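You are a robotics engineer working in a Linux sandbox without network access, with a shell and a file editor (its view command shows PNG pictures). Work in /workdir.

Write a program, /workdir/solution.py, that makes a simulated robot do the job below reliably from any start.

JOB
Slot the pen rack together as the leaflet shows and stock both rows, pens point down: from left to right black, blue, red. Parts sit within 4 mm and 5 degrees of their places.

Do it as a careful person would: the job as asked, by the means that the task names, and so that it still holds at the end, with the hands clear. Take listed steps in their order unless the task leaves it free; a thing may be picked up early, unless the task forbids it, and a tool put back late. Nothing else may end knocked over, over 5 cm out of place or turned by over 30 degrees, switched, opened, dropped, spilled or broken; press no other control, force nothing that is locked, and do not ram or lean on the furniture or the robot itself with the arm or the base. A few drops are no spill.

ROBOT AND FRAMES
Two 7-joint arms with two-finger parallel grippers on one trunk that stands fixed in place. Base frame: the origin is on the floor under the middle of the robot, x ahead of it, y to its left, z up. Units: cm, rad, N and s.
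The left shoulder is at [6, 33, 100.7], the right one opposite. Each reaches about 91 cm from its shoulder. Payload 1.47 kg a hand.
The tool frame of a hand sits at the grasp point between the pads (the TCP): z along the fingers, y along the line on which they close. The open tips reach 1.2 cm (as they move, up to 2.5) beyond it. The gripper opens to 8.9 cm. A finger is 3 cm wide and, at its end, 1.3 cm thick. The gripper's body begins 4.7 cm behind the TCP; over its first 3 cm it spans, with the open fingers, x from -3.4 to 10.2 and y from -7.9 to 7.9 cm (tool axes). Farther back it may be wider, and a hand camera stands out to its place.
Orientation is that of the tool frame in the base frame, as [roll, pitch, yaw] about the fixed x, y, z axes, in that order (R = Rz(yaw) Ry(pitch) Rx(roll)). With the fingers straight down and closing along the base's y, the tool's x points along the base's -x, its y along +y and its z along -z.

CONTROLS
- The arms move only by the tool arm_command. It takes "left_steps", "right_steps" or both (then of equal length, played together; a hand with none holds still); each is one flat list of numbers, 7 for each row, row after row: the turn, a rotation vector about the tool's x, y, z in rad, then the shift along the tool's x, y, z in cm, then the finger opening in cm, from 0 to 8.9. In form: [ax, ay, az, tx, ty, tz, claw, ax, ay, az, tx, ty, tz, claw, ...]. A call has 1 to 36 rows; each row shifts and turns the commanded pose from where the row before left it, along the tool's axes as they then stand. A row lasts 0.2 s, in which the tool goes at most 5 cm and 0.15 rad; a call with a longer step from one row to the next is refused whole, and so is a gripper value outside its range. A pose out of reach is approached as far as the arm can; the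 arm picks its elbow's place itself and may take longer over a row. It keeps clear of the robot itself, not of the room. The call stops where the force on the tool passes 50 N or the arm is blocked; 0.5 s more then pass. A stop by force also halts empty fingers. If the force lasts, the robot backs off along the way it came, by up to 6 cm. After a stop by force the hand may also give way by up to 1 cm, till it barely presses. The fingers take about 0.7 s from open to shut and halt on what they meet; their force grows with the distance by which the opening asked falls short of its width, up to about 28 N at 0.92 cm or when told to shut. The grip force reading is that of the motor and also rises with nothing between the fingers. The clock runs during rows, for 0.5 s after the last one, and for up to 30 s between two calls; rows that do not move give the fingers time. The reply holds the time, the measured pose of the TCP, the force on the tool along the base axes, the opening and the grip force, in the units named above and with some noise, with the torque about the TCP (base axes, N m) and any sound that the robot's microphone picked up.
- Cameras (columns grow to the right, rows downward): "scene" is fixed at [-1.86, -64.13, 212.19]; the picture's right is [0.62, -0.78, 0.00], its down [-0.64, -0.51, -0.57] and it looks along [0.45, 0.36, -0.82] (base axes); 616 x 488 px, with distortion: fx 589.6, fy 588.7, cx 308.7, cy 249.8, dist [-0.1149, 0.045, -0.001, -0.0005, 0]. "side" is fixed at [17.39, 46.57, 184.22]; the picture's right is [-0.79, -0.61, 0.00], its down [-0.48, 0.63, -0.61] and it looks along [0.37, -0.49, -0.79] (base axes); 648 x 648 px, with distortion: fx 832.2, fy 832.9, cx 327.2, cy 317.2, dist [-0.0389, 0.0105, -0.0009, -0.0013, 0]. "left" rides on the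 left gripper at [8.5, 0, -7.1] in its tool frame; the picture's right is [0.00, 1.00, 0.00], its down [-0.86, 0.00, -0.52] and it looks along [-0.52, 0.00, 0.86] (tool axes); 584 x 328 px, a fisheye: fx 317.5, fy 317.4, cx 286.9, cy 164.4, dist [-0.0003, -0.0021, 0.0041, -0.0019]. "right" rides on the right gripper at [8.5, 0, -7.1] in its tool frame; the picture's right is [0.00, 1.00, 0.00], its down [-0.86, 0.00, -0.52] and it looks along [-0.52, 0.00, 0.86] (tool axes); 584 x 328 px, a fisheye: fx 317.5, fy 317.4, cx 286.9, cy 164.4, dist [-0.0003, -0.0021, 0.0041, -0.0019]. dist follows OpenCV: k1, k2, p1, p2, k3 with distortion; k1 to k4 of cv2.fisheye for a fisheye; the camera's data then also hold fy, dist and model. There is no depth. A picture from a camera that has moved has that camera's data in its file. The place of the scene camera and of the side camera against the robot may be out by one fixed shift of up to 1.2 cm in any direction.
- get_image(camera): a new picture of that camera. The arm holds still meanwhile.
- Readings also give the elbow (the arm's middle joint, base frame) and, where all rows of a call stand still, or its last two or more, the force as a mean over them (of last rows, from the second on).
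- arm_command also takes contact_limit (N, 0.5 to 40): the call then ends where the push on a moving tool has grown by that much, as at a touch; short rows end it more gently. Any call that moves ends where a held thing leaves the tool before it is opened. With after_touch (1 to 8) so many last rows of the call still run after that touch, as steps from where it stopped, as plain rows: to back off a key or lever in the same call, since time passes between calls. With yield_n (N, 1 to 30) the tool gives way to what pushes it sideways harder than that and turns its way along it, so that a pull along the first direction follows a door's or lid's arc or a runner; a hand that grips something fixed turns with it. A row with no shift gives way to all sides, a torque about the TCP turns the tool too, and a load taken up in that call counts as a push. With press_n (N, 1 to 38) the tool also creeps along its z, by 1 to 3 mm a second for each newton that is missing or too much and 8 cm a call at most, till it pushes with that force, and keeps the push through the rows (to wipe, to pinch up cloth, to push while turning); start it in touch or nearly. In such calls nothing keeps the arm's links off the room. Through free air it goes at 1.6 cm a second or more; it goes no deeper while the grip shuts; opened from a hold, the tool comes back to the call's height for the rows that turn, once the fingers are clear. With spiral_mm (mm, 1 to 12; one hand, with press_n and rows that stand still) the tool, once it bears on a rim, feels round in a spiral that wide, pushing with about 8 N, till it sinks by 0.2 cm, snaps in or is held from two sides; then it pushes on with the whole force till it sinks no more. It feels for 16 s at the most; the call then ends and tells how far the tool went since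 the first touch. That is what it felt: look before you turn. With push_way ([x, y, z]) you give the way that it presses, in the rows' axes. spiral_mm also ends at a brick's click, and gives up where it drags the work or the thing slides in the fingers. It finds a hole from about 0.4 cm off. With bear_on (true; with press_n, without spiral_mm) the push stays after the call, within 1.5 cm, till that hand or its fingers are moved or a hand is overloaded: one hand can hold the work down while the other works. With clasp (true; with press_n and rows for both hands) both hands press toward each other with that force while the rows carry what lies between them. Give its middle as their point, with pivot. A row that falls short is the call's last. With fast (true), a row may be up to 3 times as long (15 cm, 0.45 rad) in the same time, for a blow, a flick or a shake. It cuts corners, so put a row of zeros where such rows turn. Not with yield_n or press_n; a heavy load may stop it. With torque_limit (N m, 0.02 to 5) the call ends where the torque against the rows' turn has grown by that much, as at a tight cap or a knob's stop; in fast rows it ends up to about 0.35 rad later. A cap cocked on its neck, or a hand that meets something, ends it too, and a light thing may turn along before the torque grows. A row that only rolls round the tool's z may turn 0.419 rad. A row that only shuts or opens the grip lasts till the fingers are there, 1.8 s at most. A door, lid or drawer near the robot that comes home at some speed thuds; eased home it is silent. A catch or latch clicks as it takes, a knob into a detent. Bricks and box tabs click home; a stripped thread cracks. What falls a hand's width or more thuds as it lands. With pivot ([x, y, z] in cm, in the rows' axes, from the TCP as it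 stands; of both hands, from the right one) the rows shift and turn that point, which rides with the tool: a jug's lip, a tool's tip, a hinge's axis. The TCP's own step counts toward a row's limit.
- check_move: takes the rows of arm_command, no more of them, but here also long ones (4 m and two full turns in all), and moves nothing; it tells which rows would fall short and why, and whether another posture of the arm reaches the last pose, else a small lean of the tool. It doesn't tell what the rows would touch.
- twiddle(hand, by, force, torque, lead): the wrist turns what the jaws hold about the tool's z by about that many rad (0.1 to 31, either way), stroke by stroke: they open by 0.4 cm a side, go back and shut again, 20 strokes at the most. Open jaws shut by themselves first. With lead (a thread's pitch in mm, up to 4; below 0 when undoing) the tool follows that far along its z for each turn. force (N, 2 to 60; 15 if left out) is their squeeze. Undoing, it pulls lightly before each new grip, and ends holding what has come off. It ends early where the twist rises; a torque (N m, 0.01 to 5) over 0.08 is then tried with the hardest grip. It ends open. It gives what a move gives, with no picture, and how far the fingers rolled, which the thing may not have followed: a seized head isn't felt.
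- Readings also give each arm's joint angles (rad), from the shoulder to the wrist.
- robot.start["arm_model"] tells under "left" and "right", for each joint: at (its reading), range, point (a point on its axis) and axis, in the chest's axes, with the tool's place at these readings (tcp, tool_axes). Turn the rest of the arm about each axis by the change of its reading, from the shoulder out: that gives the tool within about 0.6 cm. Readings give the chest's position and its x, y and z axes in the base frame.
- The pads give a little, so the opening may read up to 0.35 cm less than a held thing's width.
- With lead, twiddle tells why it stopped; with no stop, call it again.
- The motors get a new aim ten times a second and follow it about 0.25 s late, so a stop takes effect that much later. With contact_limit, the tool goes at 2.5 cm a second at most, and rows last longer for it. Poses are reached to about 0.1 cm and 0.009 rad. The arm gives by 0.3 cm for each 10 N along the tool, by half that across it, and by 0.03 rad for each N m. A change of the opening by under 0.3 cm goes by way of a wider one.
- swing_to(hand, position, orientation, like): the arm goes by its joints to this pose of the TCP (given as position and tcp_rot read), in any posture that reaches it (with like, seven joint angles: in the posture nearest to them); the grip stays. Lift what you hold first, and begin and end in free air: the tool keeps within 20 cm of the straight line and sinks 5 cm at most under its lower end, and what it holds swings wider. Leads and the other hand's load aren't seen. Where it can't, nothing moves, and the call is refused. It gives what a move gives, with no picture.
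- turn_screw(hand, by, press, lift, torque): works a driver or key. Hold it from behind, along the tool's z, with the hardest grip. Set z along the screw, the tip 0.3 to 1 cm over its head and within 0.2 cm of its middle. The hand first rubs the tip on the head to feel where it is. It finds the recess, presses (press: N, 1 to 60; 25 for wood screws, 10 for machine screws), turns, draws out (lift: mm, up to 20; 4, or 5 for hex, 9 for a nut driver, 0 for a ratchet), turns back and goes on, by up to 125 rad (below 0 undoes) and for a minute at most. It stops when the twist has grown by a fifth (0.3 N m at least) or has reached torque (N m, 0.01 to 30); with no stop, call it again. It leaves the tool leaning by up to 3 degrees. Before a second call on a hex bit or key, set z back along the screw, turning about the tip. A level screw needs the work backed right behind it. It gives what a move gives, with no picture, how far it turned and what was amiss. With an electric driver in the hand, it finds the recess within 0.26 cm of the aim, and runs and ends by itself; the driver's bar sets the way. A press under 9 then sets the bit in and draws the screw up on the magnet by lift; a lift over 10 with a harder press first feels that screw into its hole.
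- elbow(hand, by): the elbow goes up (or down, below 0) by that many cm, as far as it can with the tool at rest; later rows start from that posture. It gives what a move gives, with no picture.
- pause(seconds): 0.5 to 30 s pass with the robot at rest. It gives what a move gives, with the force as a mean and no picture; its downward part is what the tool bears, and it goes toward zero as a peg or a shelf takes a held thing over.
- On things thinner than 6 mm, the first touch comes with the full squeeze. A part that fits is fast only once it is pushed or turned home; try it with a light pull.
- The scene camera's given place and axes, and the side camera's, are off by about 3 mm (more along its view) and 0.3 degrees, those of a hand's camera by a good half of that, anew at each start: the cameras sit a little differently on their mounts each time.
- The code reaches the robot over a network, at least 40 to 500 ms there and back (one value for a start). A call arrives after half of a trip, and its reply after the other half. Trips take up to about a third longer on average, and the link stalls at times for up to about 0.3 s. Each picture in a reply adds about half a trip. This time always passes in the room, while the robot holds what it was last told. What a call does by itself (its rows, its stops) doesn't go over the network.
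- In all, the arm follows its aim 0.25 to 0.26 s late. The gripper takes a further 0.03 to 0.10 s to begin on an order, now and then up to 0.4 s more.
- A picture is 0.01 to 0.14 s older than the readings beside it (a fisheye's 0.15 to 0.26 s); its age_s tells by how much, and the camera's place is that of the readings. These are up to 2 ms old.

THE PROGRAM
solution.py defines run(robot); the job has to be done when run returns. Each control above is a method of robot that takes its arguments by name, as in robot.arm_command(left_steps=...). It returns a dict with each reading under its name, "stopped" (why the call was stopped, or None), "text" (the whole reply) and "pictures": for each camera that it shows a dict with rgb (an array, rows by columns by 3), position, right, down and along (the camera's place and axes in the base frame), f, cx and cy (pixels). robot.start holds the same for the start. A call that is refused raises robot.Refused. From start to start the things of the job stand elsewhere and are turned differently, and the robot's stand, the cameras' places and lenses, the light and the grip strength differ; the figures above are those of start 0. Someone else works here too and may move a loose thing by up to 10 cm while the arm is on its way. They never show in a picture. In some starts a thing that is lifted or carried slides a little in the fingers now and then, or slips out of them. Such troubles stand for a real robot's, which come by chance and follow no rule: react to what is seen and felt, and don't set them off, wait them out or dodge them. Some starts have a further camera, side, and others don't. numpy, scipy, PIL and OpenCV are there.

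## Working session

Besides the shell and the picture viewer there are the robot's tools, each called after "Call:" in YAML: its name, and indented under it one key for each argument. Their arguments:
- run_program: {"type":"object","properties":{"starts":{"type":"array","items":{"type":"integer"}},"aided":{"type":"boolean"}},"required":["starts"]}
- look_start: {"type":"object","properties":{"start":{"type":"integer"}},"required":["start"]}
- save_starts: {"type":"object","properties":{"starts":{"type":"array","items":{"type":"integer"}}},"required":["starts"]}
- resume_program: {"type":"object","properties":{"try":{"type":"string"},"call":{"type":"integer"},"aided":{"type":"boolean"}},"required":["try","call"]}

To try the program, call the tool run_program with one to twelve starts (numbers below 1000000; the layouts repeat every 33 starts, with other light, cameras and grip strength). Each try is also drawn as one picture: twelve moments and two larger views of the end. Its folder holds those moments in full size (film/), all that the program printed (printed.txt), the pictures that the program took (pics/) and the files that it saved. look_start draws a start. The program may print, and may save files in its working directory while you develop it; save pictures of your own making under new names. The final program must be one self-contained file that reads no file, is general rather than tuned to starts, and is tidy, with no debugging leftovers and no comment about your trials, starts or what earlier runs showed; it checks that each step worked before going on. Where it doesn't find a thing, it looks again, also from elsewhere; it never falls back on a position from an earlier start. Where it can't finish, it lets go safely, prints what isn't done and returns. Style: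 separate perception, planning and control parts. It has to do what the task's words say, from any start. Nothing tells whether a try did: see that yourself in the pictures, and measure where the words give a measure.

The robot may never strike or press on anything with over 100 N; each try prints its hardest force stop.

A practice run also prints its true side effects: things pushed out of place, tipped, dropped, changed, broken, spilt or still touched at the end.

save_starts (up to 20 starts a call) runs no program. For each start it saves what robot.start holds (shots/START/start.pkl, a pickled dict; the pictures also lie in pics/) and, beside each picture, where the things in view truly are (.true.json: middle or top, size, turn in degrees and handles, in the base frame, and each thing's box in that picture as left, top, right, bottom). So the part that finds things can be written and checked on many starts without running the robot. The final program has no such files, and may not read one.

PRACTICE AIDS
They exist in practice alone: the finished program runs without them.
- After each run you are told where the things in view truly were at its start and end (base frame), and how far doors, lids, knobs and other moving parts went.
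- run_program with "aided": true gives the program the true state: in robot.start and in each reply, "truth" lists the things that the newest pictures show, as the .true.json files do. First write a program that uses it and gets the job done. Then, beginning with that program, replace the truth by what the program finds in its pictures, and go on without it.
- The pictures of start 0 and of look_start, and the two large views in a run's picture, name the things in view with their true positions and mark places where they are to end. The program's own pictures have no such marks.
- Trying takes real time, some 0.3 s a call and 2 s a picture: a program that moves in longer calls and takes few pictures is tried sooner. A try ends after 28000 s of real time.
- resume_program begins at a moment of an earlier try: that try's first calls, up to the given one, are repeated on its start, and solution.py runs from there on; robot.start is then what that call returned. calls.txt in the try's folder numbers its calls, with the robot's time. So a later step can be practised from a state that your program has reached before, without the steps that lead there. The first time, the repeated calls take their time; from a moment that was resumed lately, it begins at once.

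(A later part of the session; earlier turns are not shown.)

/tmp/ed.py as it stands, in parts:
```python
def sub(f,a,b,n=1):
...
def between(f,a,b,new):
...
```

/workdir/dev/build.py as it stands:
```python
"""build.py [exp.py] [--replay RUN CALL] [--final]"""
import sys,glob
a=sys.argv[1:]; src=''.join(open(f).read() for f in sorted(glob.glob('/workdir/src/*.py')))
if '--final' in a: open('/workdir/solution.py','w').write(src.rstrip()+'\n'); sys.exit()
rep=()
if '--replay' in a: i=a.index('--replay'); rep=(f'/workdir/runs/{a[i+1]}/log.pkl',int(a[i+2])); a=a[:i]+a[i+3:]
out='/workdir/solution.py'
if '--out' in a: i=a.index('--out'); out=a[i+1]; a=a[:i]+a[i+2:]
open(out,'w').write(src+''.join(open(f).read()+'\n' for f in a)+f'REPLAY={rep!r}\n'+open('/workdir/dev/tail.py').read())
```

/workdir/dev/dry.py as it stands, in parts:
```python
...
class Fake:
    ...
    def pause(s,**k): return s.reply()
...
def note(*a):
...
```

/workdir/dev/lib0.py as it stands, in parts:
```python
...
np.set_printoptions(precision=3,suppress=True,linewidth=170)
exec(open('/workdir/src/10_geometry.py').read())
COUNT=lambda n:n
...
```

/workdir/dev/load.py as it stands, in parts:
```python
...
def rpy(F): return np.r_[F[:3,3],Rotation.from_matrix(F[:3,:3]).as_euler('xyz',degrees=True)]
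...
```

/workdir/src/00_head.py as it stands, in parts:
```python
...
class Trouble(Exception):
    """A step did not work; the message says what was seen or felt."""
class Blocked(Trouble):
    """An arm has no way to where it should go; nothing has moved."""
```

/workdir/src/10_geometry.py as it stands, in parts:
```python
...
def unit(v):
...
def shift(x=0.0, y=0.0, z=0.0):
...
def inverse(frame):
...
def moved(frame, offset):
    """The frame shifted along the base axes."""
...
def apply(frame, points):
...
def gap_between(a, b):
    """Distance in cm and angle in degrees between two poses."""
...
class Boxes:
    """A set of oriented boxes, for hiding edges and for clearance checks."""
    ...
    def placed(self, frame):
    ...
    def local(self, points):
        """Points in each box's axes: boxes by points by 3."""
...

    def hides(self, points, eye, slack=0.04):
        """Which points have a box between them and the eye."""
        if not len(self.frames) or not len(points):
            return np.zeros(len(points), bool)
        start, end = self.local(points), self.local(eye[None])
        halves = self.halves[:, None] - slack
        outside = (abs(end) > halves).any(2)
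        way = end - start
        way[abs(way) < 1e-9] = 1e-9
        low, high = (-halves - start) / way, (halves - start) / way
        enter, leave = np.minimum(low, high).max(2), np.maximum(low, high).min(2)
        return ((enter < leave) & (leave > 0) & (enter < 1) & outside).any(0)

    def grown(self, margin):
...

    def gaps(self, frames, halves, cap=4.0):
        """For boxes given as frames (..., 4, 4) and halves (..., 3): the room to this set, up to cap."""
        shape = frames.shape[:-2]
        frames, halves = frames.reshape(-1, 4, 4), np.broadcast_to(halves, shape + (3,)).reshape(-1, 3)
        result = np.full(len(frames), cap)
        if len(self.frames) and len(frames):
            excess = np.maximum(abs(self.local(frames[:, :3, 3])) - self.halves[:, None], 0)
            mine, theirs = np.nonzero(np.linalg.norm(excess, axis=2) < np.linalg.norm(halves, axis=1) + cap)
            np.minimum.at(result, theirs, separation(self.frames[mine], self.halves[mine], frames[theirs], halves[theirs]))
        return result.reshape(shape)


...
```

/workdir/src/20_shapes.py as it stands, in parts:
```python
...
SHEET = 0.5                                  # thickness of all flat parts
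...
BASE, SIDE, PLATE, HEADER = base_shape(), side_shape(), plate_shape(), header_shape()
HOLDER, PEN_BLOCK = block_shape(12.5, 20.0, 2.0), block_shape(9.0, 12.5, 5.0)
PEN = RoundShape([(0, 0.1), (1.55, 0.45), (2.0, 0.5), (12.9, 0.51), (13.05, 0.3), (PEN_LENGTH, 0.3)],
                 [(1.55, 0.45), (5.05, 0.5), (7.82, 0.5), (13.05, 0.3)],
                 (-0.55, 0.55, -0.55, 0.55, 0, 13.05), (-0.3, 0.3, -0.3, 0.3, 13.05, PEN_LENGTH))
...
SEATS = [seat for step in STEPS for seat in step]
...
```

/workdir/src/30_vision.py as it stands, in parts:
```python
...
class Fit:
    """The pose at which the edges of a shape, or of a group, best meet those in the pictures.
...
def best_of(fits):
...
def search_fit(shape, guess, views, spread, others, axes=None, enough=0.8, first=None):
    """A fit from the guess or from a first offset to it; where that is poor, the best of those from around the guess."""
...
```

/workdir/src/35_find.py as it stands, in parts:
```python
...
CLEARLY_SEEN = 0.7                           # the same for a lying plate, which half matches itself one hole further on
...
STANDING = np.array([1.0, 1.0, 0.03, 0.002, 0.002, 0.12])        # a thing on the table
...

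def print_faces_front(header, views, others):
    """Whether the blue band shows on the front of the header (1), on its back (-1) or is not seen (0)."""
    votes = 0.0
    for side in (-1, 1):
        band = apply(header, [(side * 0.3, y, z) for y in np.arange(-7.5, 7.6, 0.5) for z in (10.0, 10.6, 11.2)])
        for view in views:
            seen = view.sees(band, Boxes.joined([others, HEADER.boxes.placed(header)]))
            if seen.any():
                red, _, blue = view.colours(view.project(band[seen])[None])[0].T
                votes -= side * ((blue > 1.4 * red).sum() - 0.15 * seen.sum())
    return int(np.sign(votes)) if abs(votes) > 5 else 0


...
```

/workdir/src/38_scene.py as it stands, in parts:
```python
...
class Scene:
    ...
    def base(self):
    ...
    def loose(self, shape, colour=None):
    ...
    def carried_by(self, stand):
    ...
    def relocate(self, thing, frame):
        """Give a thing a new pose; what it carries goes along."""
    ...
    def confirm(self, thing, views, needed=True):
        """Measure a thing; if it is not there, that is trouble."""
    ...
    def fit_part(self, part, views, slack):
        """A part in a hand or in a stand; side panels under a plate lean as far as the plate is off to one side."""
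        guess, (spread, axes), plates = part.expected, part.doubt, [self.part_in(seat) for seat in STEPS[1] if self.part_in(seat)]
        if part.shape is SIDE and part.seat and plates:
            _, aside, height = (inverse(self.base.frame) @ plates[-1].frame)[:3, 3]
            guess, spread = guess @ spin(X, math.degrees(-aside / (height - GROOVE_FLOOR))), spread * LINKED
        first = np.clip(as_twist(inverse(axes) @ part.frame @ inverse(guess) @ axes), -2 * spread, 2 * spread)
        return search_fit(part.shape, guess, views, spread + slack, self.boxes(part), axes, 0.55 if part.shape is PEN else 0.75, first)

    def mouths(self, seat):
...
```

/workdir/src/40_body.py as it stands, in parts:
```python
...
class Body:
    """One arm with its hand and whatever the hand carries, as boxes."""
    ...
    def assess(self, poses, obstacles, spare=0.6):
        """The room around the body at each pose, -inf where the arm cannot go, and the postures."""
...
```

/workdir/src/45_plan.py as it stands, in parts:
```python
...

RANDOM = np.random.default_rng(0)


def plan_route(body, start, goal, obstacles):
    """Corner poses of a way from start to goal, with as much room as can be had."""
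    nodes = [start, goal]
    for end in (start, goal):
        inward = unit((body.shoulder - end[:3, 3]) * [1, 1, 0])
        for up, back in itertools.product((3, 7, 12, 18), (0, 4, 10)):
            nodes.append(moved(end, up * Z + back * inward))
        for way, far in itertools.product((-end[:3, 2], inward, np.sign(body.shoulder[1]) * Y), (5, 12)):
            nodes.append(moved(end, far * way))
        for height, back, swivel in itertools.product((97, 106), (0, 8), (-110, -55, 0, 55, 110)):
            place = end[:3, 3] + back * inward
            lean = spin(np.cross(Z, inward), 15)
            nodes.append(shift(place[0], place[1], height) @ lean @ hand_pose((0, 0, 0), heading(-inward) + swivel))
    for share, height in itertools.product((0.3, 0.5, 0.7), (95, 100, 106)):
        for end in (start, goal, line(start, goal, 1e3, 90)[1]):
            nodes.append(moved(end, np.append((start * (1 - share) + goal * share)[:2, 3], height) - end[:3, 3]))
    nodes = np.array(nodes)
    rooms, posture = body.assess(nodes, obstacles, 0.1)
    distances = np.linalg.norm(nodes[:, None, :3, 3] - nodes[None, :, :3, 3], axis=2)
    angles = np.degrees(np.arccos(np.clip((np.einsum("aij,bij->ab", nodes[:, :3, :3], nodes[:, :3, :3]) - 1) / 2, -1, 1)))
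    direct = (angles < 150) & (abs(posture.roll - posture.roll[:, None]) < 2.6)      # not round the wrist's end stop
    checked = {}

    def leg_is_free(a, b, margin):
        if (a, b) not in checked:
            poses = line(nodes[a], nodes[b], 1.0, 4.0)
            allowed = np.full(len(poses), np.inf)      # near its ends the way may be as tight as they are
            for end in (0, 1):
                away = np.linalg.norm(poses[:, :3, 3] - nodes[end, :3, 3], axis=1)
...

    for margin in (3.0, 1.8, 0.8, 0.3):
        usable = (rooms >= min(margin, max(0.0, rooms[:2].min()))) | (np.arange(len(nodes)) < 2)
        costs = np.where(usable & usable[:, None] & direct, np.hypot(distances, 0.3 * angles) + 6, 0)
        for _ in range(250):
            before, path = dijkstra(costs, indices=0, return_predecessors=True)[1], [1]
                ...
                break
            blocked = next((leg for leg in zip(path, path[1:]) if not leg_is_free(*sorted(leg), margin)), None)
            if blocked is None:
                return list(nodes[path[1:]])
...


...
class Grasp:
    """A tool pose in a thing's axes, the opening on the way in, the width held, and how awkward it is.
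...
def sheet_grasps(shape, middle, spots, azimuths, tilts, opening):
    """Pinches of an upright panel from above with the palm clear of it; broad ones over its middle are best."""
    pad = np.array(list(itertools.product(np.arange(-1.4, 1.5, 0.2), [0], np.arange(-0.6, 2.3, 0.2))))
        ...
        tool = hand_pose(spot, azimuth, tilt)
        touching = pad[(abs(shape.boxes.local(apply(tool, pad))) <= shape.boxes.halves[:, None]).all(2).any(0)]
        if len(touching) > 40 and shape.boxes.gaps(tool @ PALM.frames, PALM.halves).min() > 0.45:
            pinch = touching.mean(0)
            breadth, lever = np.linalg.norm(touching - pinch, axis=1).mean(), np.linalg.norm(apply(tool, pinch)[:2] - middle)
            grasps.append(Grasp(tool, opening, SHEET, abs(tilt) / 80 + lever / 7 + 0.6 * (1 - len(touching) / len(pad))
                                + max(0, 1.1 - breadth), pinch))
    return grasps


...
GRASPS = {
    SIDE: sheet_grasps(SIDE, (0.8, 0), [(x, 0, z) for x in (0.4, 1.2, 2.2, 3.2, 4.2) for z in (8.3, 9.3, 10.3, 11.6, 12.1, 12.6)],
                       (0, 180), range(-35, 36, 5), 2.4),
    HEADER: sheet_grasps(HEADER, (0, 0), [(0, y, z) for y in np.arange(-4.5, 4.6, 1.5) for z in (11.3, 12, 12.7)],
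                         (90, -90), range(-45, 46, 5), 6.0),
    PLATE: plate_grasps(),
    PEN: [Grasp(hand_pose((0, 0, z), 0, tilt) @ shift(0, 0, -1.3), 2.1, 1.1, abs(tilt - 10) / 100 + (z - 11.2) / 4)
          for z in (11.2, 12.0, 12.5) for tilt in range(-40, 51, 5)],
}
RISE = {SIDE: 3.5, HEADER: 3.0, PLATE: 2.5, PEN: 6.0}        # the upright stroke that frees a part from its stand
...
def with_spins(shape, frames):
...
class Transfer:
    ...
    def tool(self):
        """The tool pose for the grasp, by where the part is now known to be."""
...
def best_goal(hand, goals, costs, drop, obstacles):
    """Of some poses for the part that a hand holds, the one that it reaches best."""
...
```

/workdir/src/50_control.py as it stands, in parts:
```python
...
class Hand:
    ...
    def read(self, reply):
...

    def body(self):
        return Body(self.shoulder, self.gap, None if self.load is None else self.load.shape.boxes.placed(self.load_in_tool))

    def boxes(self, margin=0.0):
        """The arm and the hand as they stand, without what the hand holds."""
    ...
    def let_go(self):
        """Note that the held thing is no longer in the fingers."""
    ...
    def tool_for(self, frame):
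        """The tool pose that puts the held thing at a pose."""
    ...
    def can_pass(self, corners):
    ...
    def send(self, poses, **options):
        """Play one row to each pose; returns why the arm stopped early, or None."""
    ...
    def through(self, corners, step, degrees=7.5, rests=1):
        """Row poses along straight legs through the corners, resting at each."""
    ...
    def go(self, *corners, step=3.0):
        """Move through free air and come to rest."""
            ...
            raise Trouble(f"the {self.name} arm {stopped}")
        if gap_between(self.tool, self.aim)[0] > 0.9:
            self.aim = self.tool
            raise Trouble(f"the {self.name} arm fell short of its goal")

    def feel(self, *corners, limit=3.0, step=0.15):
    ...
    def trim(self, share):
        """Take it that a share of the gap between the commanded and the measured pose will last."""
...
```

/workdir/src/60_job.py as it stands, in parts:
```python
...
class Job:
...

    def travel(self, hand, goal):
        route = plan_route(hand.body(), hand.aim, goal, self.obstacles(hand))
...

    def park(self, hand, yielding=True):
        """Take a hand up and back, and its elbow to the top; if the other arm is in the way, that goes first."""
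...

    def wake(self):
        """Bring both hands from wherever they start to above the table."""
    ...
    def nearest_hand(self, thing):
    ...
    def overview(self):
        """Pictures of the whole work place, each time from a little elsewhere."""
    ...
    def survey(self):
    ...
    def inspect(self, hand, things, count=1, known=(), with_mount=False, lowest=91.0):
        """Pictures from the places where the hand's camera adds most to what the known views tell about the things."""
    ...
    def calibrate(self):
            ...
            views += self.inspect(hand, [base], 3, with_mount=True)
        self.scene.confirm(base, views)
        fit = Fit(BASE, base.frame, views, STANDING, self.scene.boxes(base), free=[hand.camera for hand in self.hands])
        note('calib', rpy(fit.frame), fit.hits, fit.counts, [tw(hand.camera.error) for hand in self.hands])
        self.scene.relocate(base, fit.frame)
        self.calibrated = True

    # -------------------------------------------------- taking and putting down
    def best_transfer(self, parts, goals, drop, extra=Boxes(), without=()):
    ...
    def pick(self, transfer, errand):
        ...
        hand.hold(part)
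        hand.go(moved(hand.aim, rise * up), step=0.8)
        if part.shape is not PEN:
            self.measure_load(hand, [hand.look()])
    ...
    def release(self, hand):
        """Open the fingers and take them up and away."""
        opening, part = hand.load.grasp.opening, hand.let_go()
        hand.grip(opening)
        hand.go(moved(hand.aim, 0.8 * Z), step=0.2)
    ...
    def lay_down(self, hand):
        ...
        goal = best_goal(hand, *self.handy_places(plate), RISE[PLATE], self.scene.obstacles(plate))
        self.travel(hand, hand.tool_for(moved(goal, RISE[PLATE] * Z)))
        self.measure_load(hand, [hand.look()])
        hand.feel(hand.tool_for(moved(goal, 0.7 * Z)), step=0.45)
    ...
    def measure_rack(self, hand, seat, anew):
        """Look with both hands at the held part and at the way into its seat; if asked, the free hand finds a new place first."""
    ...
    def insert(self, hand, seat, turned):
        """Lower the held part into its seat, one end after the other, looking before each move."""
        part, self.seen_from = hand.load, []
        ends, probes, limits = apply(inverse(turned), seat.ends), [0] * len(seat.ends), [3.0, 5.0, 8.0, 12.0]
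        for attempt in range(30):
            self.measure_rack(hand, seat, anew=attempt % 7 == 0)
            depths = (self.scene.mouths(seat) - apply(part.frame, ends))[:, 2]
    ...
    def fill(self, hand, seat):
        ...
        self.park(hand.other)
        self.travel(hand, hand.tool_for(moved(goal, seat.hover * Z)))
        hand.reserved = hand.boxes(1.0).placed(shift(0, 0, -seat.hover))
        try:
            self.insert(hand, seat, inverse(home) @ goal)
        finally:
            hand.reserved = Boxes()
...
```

```bash
cd /workdir && cat > /tmp/e1.py <<'EOF'
exec(open('/tmp/ed.py').read())
f='45_plan.py'
sub(f,'''def plan_route(body, start, goal, obstacles):
    """Corner poses of a way from start to goal, with as much room as can be had."""
    nodes = [start, goal]
''','''def landmarks(body, start, goal):
    """The ends of a way, and tool poses through which it might lead."""
    nodes = [start, goal]
''')
sub(f,'''    nodes = np.array(nodes)
    rooms, posture = body.assess(nodes, obstacles, 0.1)
''','''    return np.array(nodes)


def plan_route(body, start, goal, obstacles, margins=(3.0, 1.8, 0.8, 0.3), area=None):
    """Corner poses of a way from start to goal with as much room as can be had; the area is a set of points to stay among."""
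    nodes = landmarks(body, start, goal)
    if area is not None:
        spots = np.vstack([area, nodes[:2, :3, 3]])[:, :2]
        nodes = nodes[((nodes[:, :2, 3] > spots.min(0) - 4.1) & (nodes[:, :2, 3] < spots.max(0) + 4.1)).all(1)]
    rooms, posture = body.assess(nodes, obstacles, 0.1)
''')
sub(f,"    for margin in (3.0, 1.8, 0.8, 0.3):\n","    for margin in margins if rooms[:2].min() > -0.6 else ():\n")
sub(f,"range(250)","range(1200)")
sub(f,'''            blocked = next((leg for leg in zip(path, path[1:]) if not leg_is_free(*sorted(leg), margin)), None)
''','''            legs = sorted(map(sorted, zip(path, path[1:])))
            blocked = next((tuple(leg) for leg in legs if not leg_is_free(*leg, margin)), None)
''')
sub(f,'''            breadth, lever = np.linalg.norm(touching - pinch, axis=1).mean(), np.linalg.norm(apply(tool, pinch)[:2] - middle)
            grasps.append(Grasp(tool, opening, SHEET, abs(tilt) / 80 + lever / 7 + 0.6 * (1 - len(touching) / len(pad))
                                + max(0, 1.1 - breadth), pinch))
''','''            breadth, lever = np.linalg.norm(touching - pinch, axis=1).mean(), np.linalg.norm(apply(tool, pinch)[:2] - middle)
            higher = shape.boxes.holds(apply(tool, pad) + SLIDE * Z)
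            grasps.append(Grasp(tool, opening, SHEET, abs(tilt) / 80 + lever / 7 + 0.5 * (1 - len(touching) / len(pad))
                                + max(0, 1.1 - breadth) + 0.6 * max(0, 0.6 - higher.mean()), pinch))
''')
sub(f,"pad[(abs(shape.boxes.local(apply(tool, pad))) <= shape.boxes.halves[:, None]).all(2).any(0)]","pad[shape.boxes.holds(apply(tool, pad))]")
sub(f,"broad ones over its middle are best","broad, deep ones over its middle are best")
sub(f,"RANDOM = np.random.default_rng(0)\n","RANDOM = np.random.default_rng(0)\nSLIDE = 2.2                                  # how far a carried thing may slide down in the fingers unnoticed\n")
sub(f,"for z in (11.3, 12, 12.7)]","for z in (9.4, 10.3, 11.3, 12.4)]")
sub(f,"for z in (8.3, 9.3, 10.3, 11.6, 12.1, 12.6)]","for z in (8.3, 8.8, 9.3, 10.3, 11.0, 11.6, 12.4)]")
sub(f,'''abs(tilt - 10) / 100 + (z - 11.2) / 4)
          for z in (11.2, 12.0, 12.5) for tilt in range(-40, 51, 5)],''','''abs(tilt - 10) / 100 + (z - 9.4) / 4)
          for z in (9.4, 10.3, 11.2, 12.2) for tilt in range(-40, 51, 5)],''')
sub('10_geometry.py','''    def hides(self, points''','''    def holds(self, points):
        """Which points lie in a box."""
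        return (abs(self.local(points)) <= self.halves[:, None]).all(2).any(0)

    def hides(self, points''')
sub('10_geometry.py','''    def gaps(self, frames''','''    def swept(self, way):
        """The boxes widened to cover a shift."""
        frames = self.frames.copy()
        frames[:, :3, 3] += way / 2
        return Boxes(frames, self.halves + abs(way @ self.frames[:, :3, :3]) / 2)

    def gaps(self, frames''')
f='50_control.py'
sub(f,'''    def body(self):
        return Body(self.shoulder, self.gap, None if self.load is None else self.load.shape.boxes.placed(self.load_in_tool))
''','''    def body(self, sag=0.0):
        """The arm with its load, which may hang lower by the sag."""
        load = self.load and self.load.shape.boxes.placed(self.load_in_tool).swept(-sag * self.tool[2, :3])
        return Body(self.shoulder, self.gap, load)
''')
sub(f,'''        if gap_between(self.tool, self.aim)[0] > 0.9:
            self.aim = self.tool
            raise Trouble(f"the {self.name} arm fell short of its goal")
''','''        if gap_between(self.tool, self.aim)[0] > 2.0:
            self.aim = self.tool
            raise Trouble(f"the {self.name} arm fell short of its goal")
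''')
f='60_job.py'
between(f,"    def travel(self","    def park(self",'''    def route(self, hand, goal):
        """A load stays over the work place if it can, with room under it to slide."""
        obstacles, area = self.obstacles(hand), np.array([stand.frame[:3, 3] for stand in self.scene.stands.values()])
        for sag, margins in ((SLIDE, (1.8, 0.8)), (SLIDE / 2, (0.8,)), (0, (0.8, 0.3))) if hand.load else ():
            with contextlib.suppress(Blocked):
                return plan_route(hand.body(sag), hand.aim, goal, obstacles, margins, area)
            note('no route with sag', sag)
        return plan_route(hand.body(), hand.aim, goal, obstacles)

    def travel(self, hand, goal):
        route = self.route(hand, goal)
        if not hand.can_pass(route):
            raise Blocked(f"the {hand.name} arm cannot follow its route")
        hand.go(*route, step=4.5 if hand.load is None else 2.5)
        hand.trim(0.7)
        note(hand.name[0], 'travel', len(route), rpy(hand.tool), 'q', hand.joints)

    def above(self, hand, tool, most=SLIDE + 0.8):
        """The pose as far over a tool pose, up to a limit, as the hand can go straight."""
        steps = np.array([moved(tool, up * Z) for up in np.linspace(0, most, 7)])
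        room = hand.body().assess(steps, self.obstacles(hand), 0.3)[0]
        return steps[max(0, np.cumprod(room > min(room[0] - 0.15, 0.3)).sum() - 1)]

''')
sub(f,'''        self.scene.confirm(base, views)
        fit = Fit(BASE, base.frame, views, STANDING, self.scene.boxes(base), free=[hand.camera for hand in self.hands])
''','''        cameras = [hand.camera for hand in self.hands]
        errors, fit = [camera.error for camera in cameras], Fit(BASE, base.frame, views, STANDING, self.scene.boxes(base), free=cameras)
''')
sub(f,'''        self.scene.relocate(base, fit.frame)
        self.calibrated = True
''','''        if fit.support < CLEARLY_SEEN:
            cameras[0].error, cameras[1].error = errors
            raise Trouble("the base is not where it was")
        self.scene.relocate(base, fit.frame)
        self.calibrated = True
''')
sub(f,'''        hand.go(moved(hand.aim, rise * up), step=0.8)
''','''        lifted = moved(hand.aim, rise * up)
        hand.go(lifted, self.above(hand, lifted), step=0.8)
''')
sub(f,'''        self.travel(hand, hand.tool_for(moved(goal, RISE[PLATE] * Z)))
''','''        self.travel(hand, self.above(hand, hand.tool_for(moved(goal, RISE[PLATE] * Z))))
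''')
sub(f,"        part, self.seen_from = hand.load, []\n","        part = hand.load\n")
sub(f,"anew=attempt % 7 == 0)","anew=attempt % 7 == 6)")
sub(f,'''        self.travel(hand, hand.tool_for(moved(goal, seat.hover * Z)))
        hand.reserved = hand.boxes(1.0).placed(shift(0, 0, -seat.hover))
        try:
            self.insert(hand, seat, inverse(home) @ goal)
''','''        self.travel(hand, self.above(hand, hand.tool_for(moved(goal, seat.hover * Z))))
        hand.reserved, self.seen_from = hand.boxes(0.5).swept((goal - part.frame)[2, 3] * Z).grown(0.5), []
        try:
            self.measure_rack(hand, seat, anew=True)
            home = self.scene.base.frame @ seat.frame
            goal = min(with_spins(part.shape, [home]), key=lambda frame: gap_between(frame, part.frame)[1])
            self.travel(hand, hand.tool_for(moved(goal, seat.hover * Z)))
            self.insert(hand, seat, inverse(home) @ goal)
''')
f='38_scene.py'
sub(f,'''        return search_fit(part.shape, guess, views, spread + slack, self.boxes(part), axes, 0.55 if part.shape is PEN else 0.75, first)
''','''        others, enough = self.boxes(part), 0.55 if part.shape is PEN else 0.75
        fit = search_fit(part.shape, guess, views, spread + slack, others, axes, enough, first)
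        return fit if part.grasp is None or fit.support > enough else fit_slid(fit, part.shape, guess, views, spread, others, axes)
''')
sub('35_find.py','''def print_faces_front(''','''def fit_slid(fit, shape, guess, views, spread, others, pinch):
    """A poor fit of a held thing, or a clearly better one for the thing slid down or swivelled between the pads."""
    down, wider = -unit(pinch[2, :3] * [1, 0, 1]), spread * [3, 2, 3, 2, 2, 2]
    starts = [np.concatenate([far * down, angle * Y]) for far in np.arange(0, 3.6, 0.7) for angle in (0, 0.14, -0.14, 0.3, -0.3)]
    best = best_of(Fit(shape, guess, views, wider, others, pinch, reaches=(9, 5, 3, 2), start=start) for start in starts)
    return best if best.evidence > fit.evidence + 5 + 0.08 * fit.counts.sum() else fit


def print_faces_front(''')
EOF
python3 /tmp/e1.py && python3 dev/pics.py 020_start8 405 406 2>&1 | tail -3; cat dev/pics.py; sed -n 515,530p runs/020_start8/notes.txt | cut -c1-200
```

```text
"""pics.py RUN CALL...: the pictures of these calls (or the next ones) on one sheet v/a.png"""
import pickle,cv2,numpy as np,sys
l=pickle.load(open(f'/workdir/runs/{sys.argv[1]}/log.pkl','rb')); ims=[]
for c in map(int,sys.argv[2:]):
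    while l[c][0]!='get_image': c+=1
    im=np.ascontiguousarray(list(l[c][2]['pictures'].values())[0]['rgb'][...,::-1]); im=cv2.resize(im,(584,328)); cv2.putText(im,f'{c} {l[c][1]["camera"]}',(4,16),0,.55,(0,255,255),2); ims.append(im)
n=3 if len(ims)>4 else 2
ims+=[0*ims[0]]*(-len(ims)%n)
cv2.imwrite('/workdir/v/a.png',np.vstack([np.hstack(ims[i:i+n]) for i in range(0,len(ims),n)]))
[395 697s] SEATED blue pen of the front row [-0.29 -0.25  0.  ] [-1.53  0.37  0.  ]
[395 697s] pick pen right 1.22 [ -0.23   0.    13.28 180.   -10.     0.  ] 1.1
[397 704s] l travel 1 [ 40.87  42.03 110.24 179.56  -0.23  -0.23] q [-0.18 -0.39 -0.06  2.04 -0.01  1.49 -0.24]
[399 709s] r travel 2 [  66.51  -28.42   94.06 -173.03  -13.69   63.6 ] q [-0.36  0.53  0.45  1.48  0.05  1.18 -1.11]
[400 709s] measure pen block [ 67.28 -22.55  73.99   0.    -0.    -4.31] d [-0.06  0.04 -0.01 -0.    0.01  0.06] 197 229 0.84
[400 709s] measure pen [ 64.86 -22.36  74.57   0.04   0.42  -4.31] d [-0.05 -0.07 -0.12 -0.03  0.37 -0.  ] 71 79 0.85
[403 712s] r travel 1 [  64.84  -22.45   93.67 -179.51   -9.97   55.69] q [-0.23  0.4   0.42  1.68 -0.03  0.98 -0.8 ]
[404 712s] measure pen block [ 67.28 -22.57  73.98   0.01  -0.    -4.35] d [ 0.01 -0.02 -0.01  0.01  0.   -0.04] 372 453 0.81
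[404 712s] measure pen [ 64.9  -22.38  74.62  -0.04   0.35  -4.35] d [ 0.03 -0.    0.05 -0.09 -0.07 -0.  ] 127 160 0.77
[405 715s] trim [-0.04  0.12 -0.18] [0.26 0.07 0.12]
[406 718s] r arm_c {'contact_limit': 3.0} [ 64.76 -22.55  87.93] F [ 0.1  0.3 -0.3] gap 2.06 
[406 718s] at [-0.03 -0.08 -0.04 -0.16  0.18 -0.2 ]
[407 720s] gripped 1.35 [ 0.3 -0.2  0.2] [-0.04 -0.08 -0.03 -0.23  0.18 -0.2 ]
[410 727s] r arm_c {} [49.33 -1.88 97.95] F [0.  1.5 0. ] gap 0.0 heard: thud, thud, thud | stopped in row 15 (right hand): the held thing left the tool; the commanded pose is now the measured one
[410 727s] TROUBLE the pen has left the right hand
[412 733s] r arm_c {'contact_limit': 8.0} [ 49.48  -2.   102.49] F [-0.8 -0.7  0.5] gap 0.4 
```

```bash
cd /workdir && python3 dev/pics.py 020_start8 399 403 413 419 && (OMP_NUM_THREADS=1 python3 dev/dry.py > /tmp/dry_all.txt 2>&1 &)
```

```text
(no output)
```

View /workdir/v/a.png

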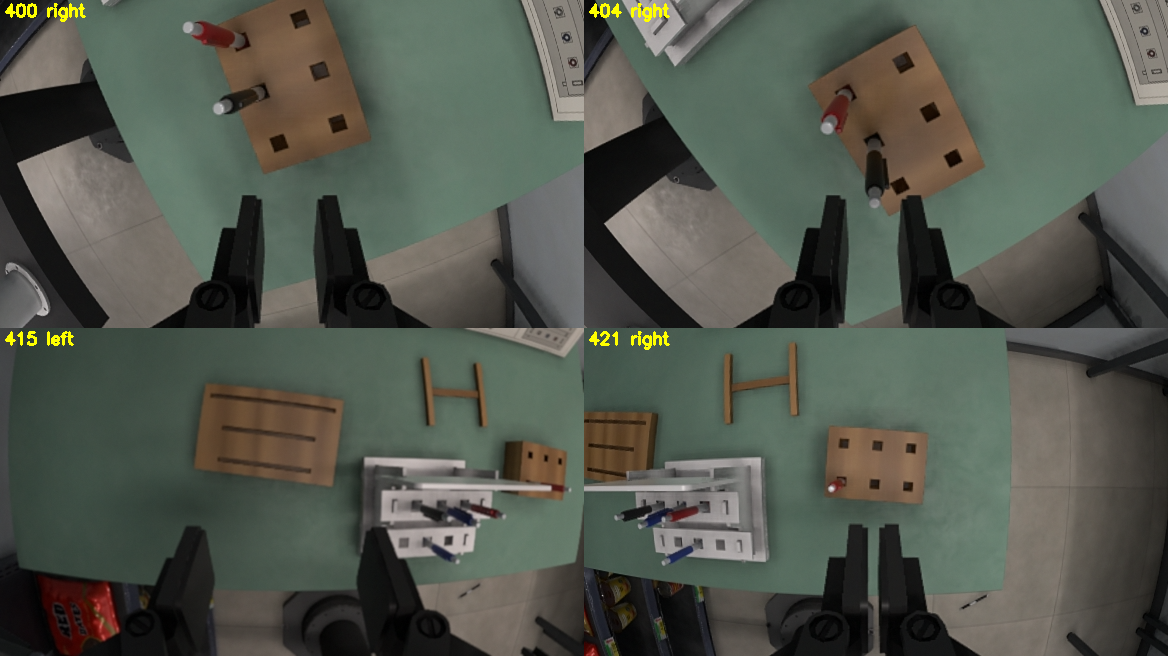

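```bash
cd /workdir && cat > dev/e_drop.py <<'EOF'

def main_run(robot):
    import random
    J=Job(robot); S=J.scene; rnd=random.Random(int(abs(robot.start['left_position'][0])*1000+abs(robot.start['right_position'][1])*77777))
    J.wake(); J.survey(); known=[]
    def drop(seat):
        parts=S.loose(seat.shape,seat.colour); home=S.base.frame@seat.frame
        tr=J.best_transfer(parts,[home],seat.hover); hand=tr.hand; J.pick(tr,seat)
        goal=best_goal(hand,[home],[0.],seat.hover,S.obstacles(hand.load))
        P=hand.through(J.route(hand,J.above(hand,hand.tool_for(moved(goal,seat.hover*Z)))),2.5)
        k=rnd.randrange(1,len(P)); part=hand.let_go(); S.things.remove(part)
        hand.send(P[:max(1,k-1)]); hand.opening=part.grasp.width+1.2; hand.send([P[k],P[k],P[k],P[k]])
        note('DROP',part.name,part.colour,k,len(P),rpy(hand.tool))
        hand.go(J.above(hand,hand.aim,8)); J.park(hand)
    flat=rnd.choice([SEATS[0],SEATS[1],SEATS[0],SEATS[2],SEATS[3],SEATS[4]])
    for seat in (rnd.choice(SEATS[5:]),flat):
        try: drop(seat)
        except Trouble as e: note('TROUBLE',e)
    robot.pause(seconds=2)
    note('LOOK'); views=J.overview()
    for st in (HOLDER,PEN_BLOCK):
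        hand=J.nearest_hand(S.stands[st]); J.park(hand.other); views+=J.inspect(hand,S.carried_by(S.stands[st]),2,views,lowest=95)
    for hand in J.hands:
        J.park(hand.other); views+=J.inspect(hand,[S.base],2,views,lowest=95)
    pickle.dump(([(t.name,t.frame,t.colour,t.carrier and t.carrier.name,t.place) for t in S.things],[h.camera.error for h in J.hands]),open('scene.pkl','wb'))
EOF
sleep 420; cat /tmp/dry_all.txt | cut -c1-220
```

```text
 0 ok sim 191 cpu 11 pics 43 calls 72 si:l0.4 si:l-0.1 ho:r0.7 TROUBLE fill travel route plan_route
 1 ok sim 671 cpu 67 pics 159 calls 259 si:l1.2 si:l0.3 ho:r1.1 ho:r0.7 he:l1.5 pe:r1.3 pe:r0.8 pe:l0.8 pe:r1.4 pe:r1.1 pe:l1.3
 2 ok sim 674 cpu 56 pics 159 calls 256 si:l1.2 si:l0.3 ho:r1.4 ho:l0.9 he:l1.5 pe:r1.3 pe:r0.8 pe:l0.8 pe:r1.4 pe:r1.1 pe:r1.2
 3 ok sim 682 cpu 57 pics 159 calls 257 si:l0.4 si:l0.1 ho:r1.4 ho:r1.2 he:l1.5 pe:r1.0 pe:r0.8 pe:l0.8 pe:r1.2 pe:r1.1 pe:r1.2
 4 ok sim 713 cpu 63 pics 169 calls 285 ho:l0.3 [ 82.  36. -40.] ho:l0.9 [ 72.  52. 100.] si:l1.1 si:l0.3 ho:l1.1 ho:l1.1 he:l1.3 pe:r1.2 pe:r0.8 pe:l0.9 pe:r1.4 pe:r1.1 pe:l1.2
 5 ok sim 678 cpu 63 pics 164 calls 270 ho:l0.6 [ 85.  44. -20.] si:l1.2 si:l0.3 ho:l1.1 ho:l1.1 he:l1.4 pe:l1.3 pe:r0.7 pe:r0.8 pe:r1.2 pe:r1.2 pe:l1.3
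 6 ok sim 731 cpu 64 pics 169 calls 286 ho:l0.2 [ 57. -21.  -0.] ho:l0.6 [ 84.  16. -20.] si:l1.0 si:l-0.0 ho:l1.1 ho:l1.1 he:l1.3 pe:l1.2 pe:r0.8 pe:r1.0 pe:r1.1 pe:r1.1 pe:l1.2
 7 ok sim 651 cpu 53 pics 159 calls 255 si:l0.7 si:l0.1 ho:r1.0 ho:r0.9 he:l0.8 pe:l0.9 pe:r0.8 pe:r1.0 pe:r1.1 pe:r0.8 pe:r1.2
 8 ok sim 676 cpu 54 pics 159 calls 256 si:l1.2 si:l0.3 ho:r1.3 ho:r1.1 he:l1.3 pe:r1.3 pe:r0.8 pe:r0.7 pe:r1.3 pe:r1.1 pe:r1.2
 9 ok sim 624 cpu 54 pics 159 calls 255 si:l1.2 si:l0.3 ho:l1.3 ho:l1.3 he:l1.7 pe:l1.0 pe:r0.6 pe:r1.0 pe:r1.2 pe:r0.9 pe:r1.3
10 ok sim 680 cpu 52 pics 164 calls 271 ho:l0.7 [ 57. -23.  -0.] si:l1.0 si:l0.3 ho:l1.2 ho:l0.9 he:l1.0 pe:r0.9 pe:r0.8 pe:l1.0 pe:l1.1 pe:r1.2 pe:r1.3
11 ok sim 644 cpu 55 pics 159 calls 253 si:l0.1 si:l-0.1 ho:r1.0 ho:r0.4 he:l0.3 pe:r1.0 pe:r0.8 pe:l1.0 pe:r0.9 pe:r1.1 pe:r1.3
12 ok sim 674 cpu 58 pics 159 calls 259 si:l1.2 si:l0.3 ho:l1.3 ho:l1.1 he:l1.7 pe:r1.1 pe:r0.8 pe:l0.8 pe:r1.3 pe:r1.1 pe:r1.2
13 ok sim 646 cpu 59 pics 159 calls 255 si:l1.0 si:l0.2 ho:r1.3 ho:r1.1 he:l1.4 pe:r1.3 pe:r0.8 pe:l0.9 pe:r0.9 pe:r1.2 pe:r1.2
14 ok sim 670 cpu 56 pics 159 calls 257 si:l0.7 si:l0.1 ho:l1.4 ho:l0.7 he:l1.5 pe:r1.0 pe:r0.8 pe:l0.9 pe:r1.2 pe:r1.2 pe:r1.2
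```

```bash
cd /workdir && python3 dev/build.py dev/e_drop.py && python3 -c "import ast;ast.parse(open('solution.py').read())"
```

```text
(no output)
```

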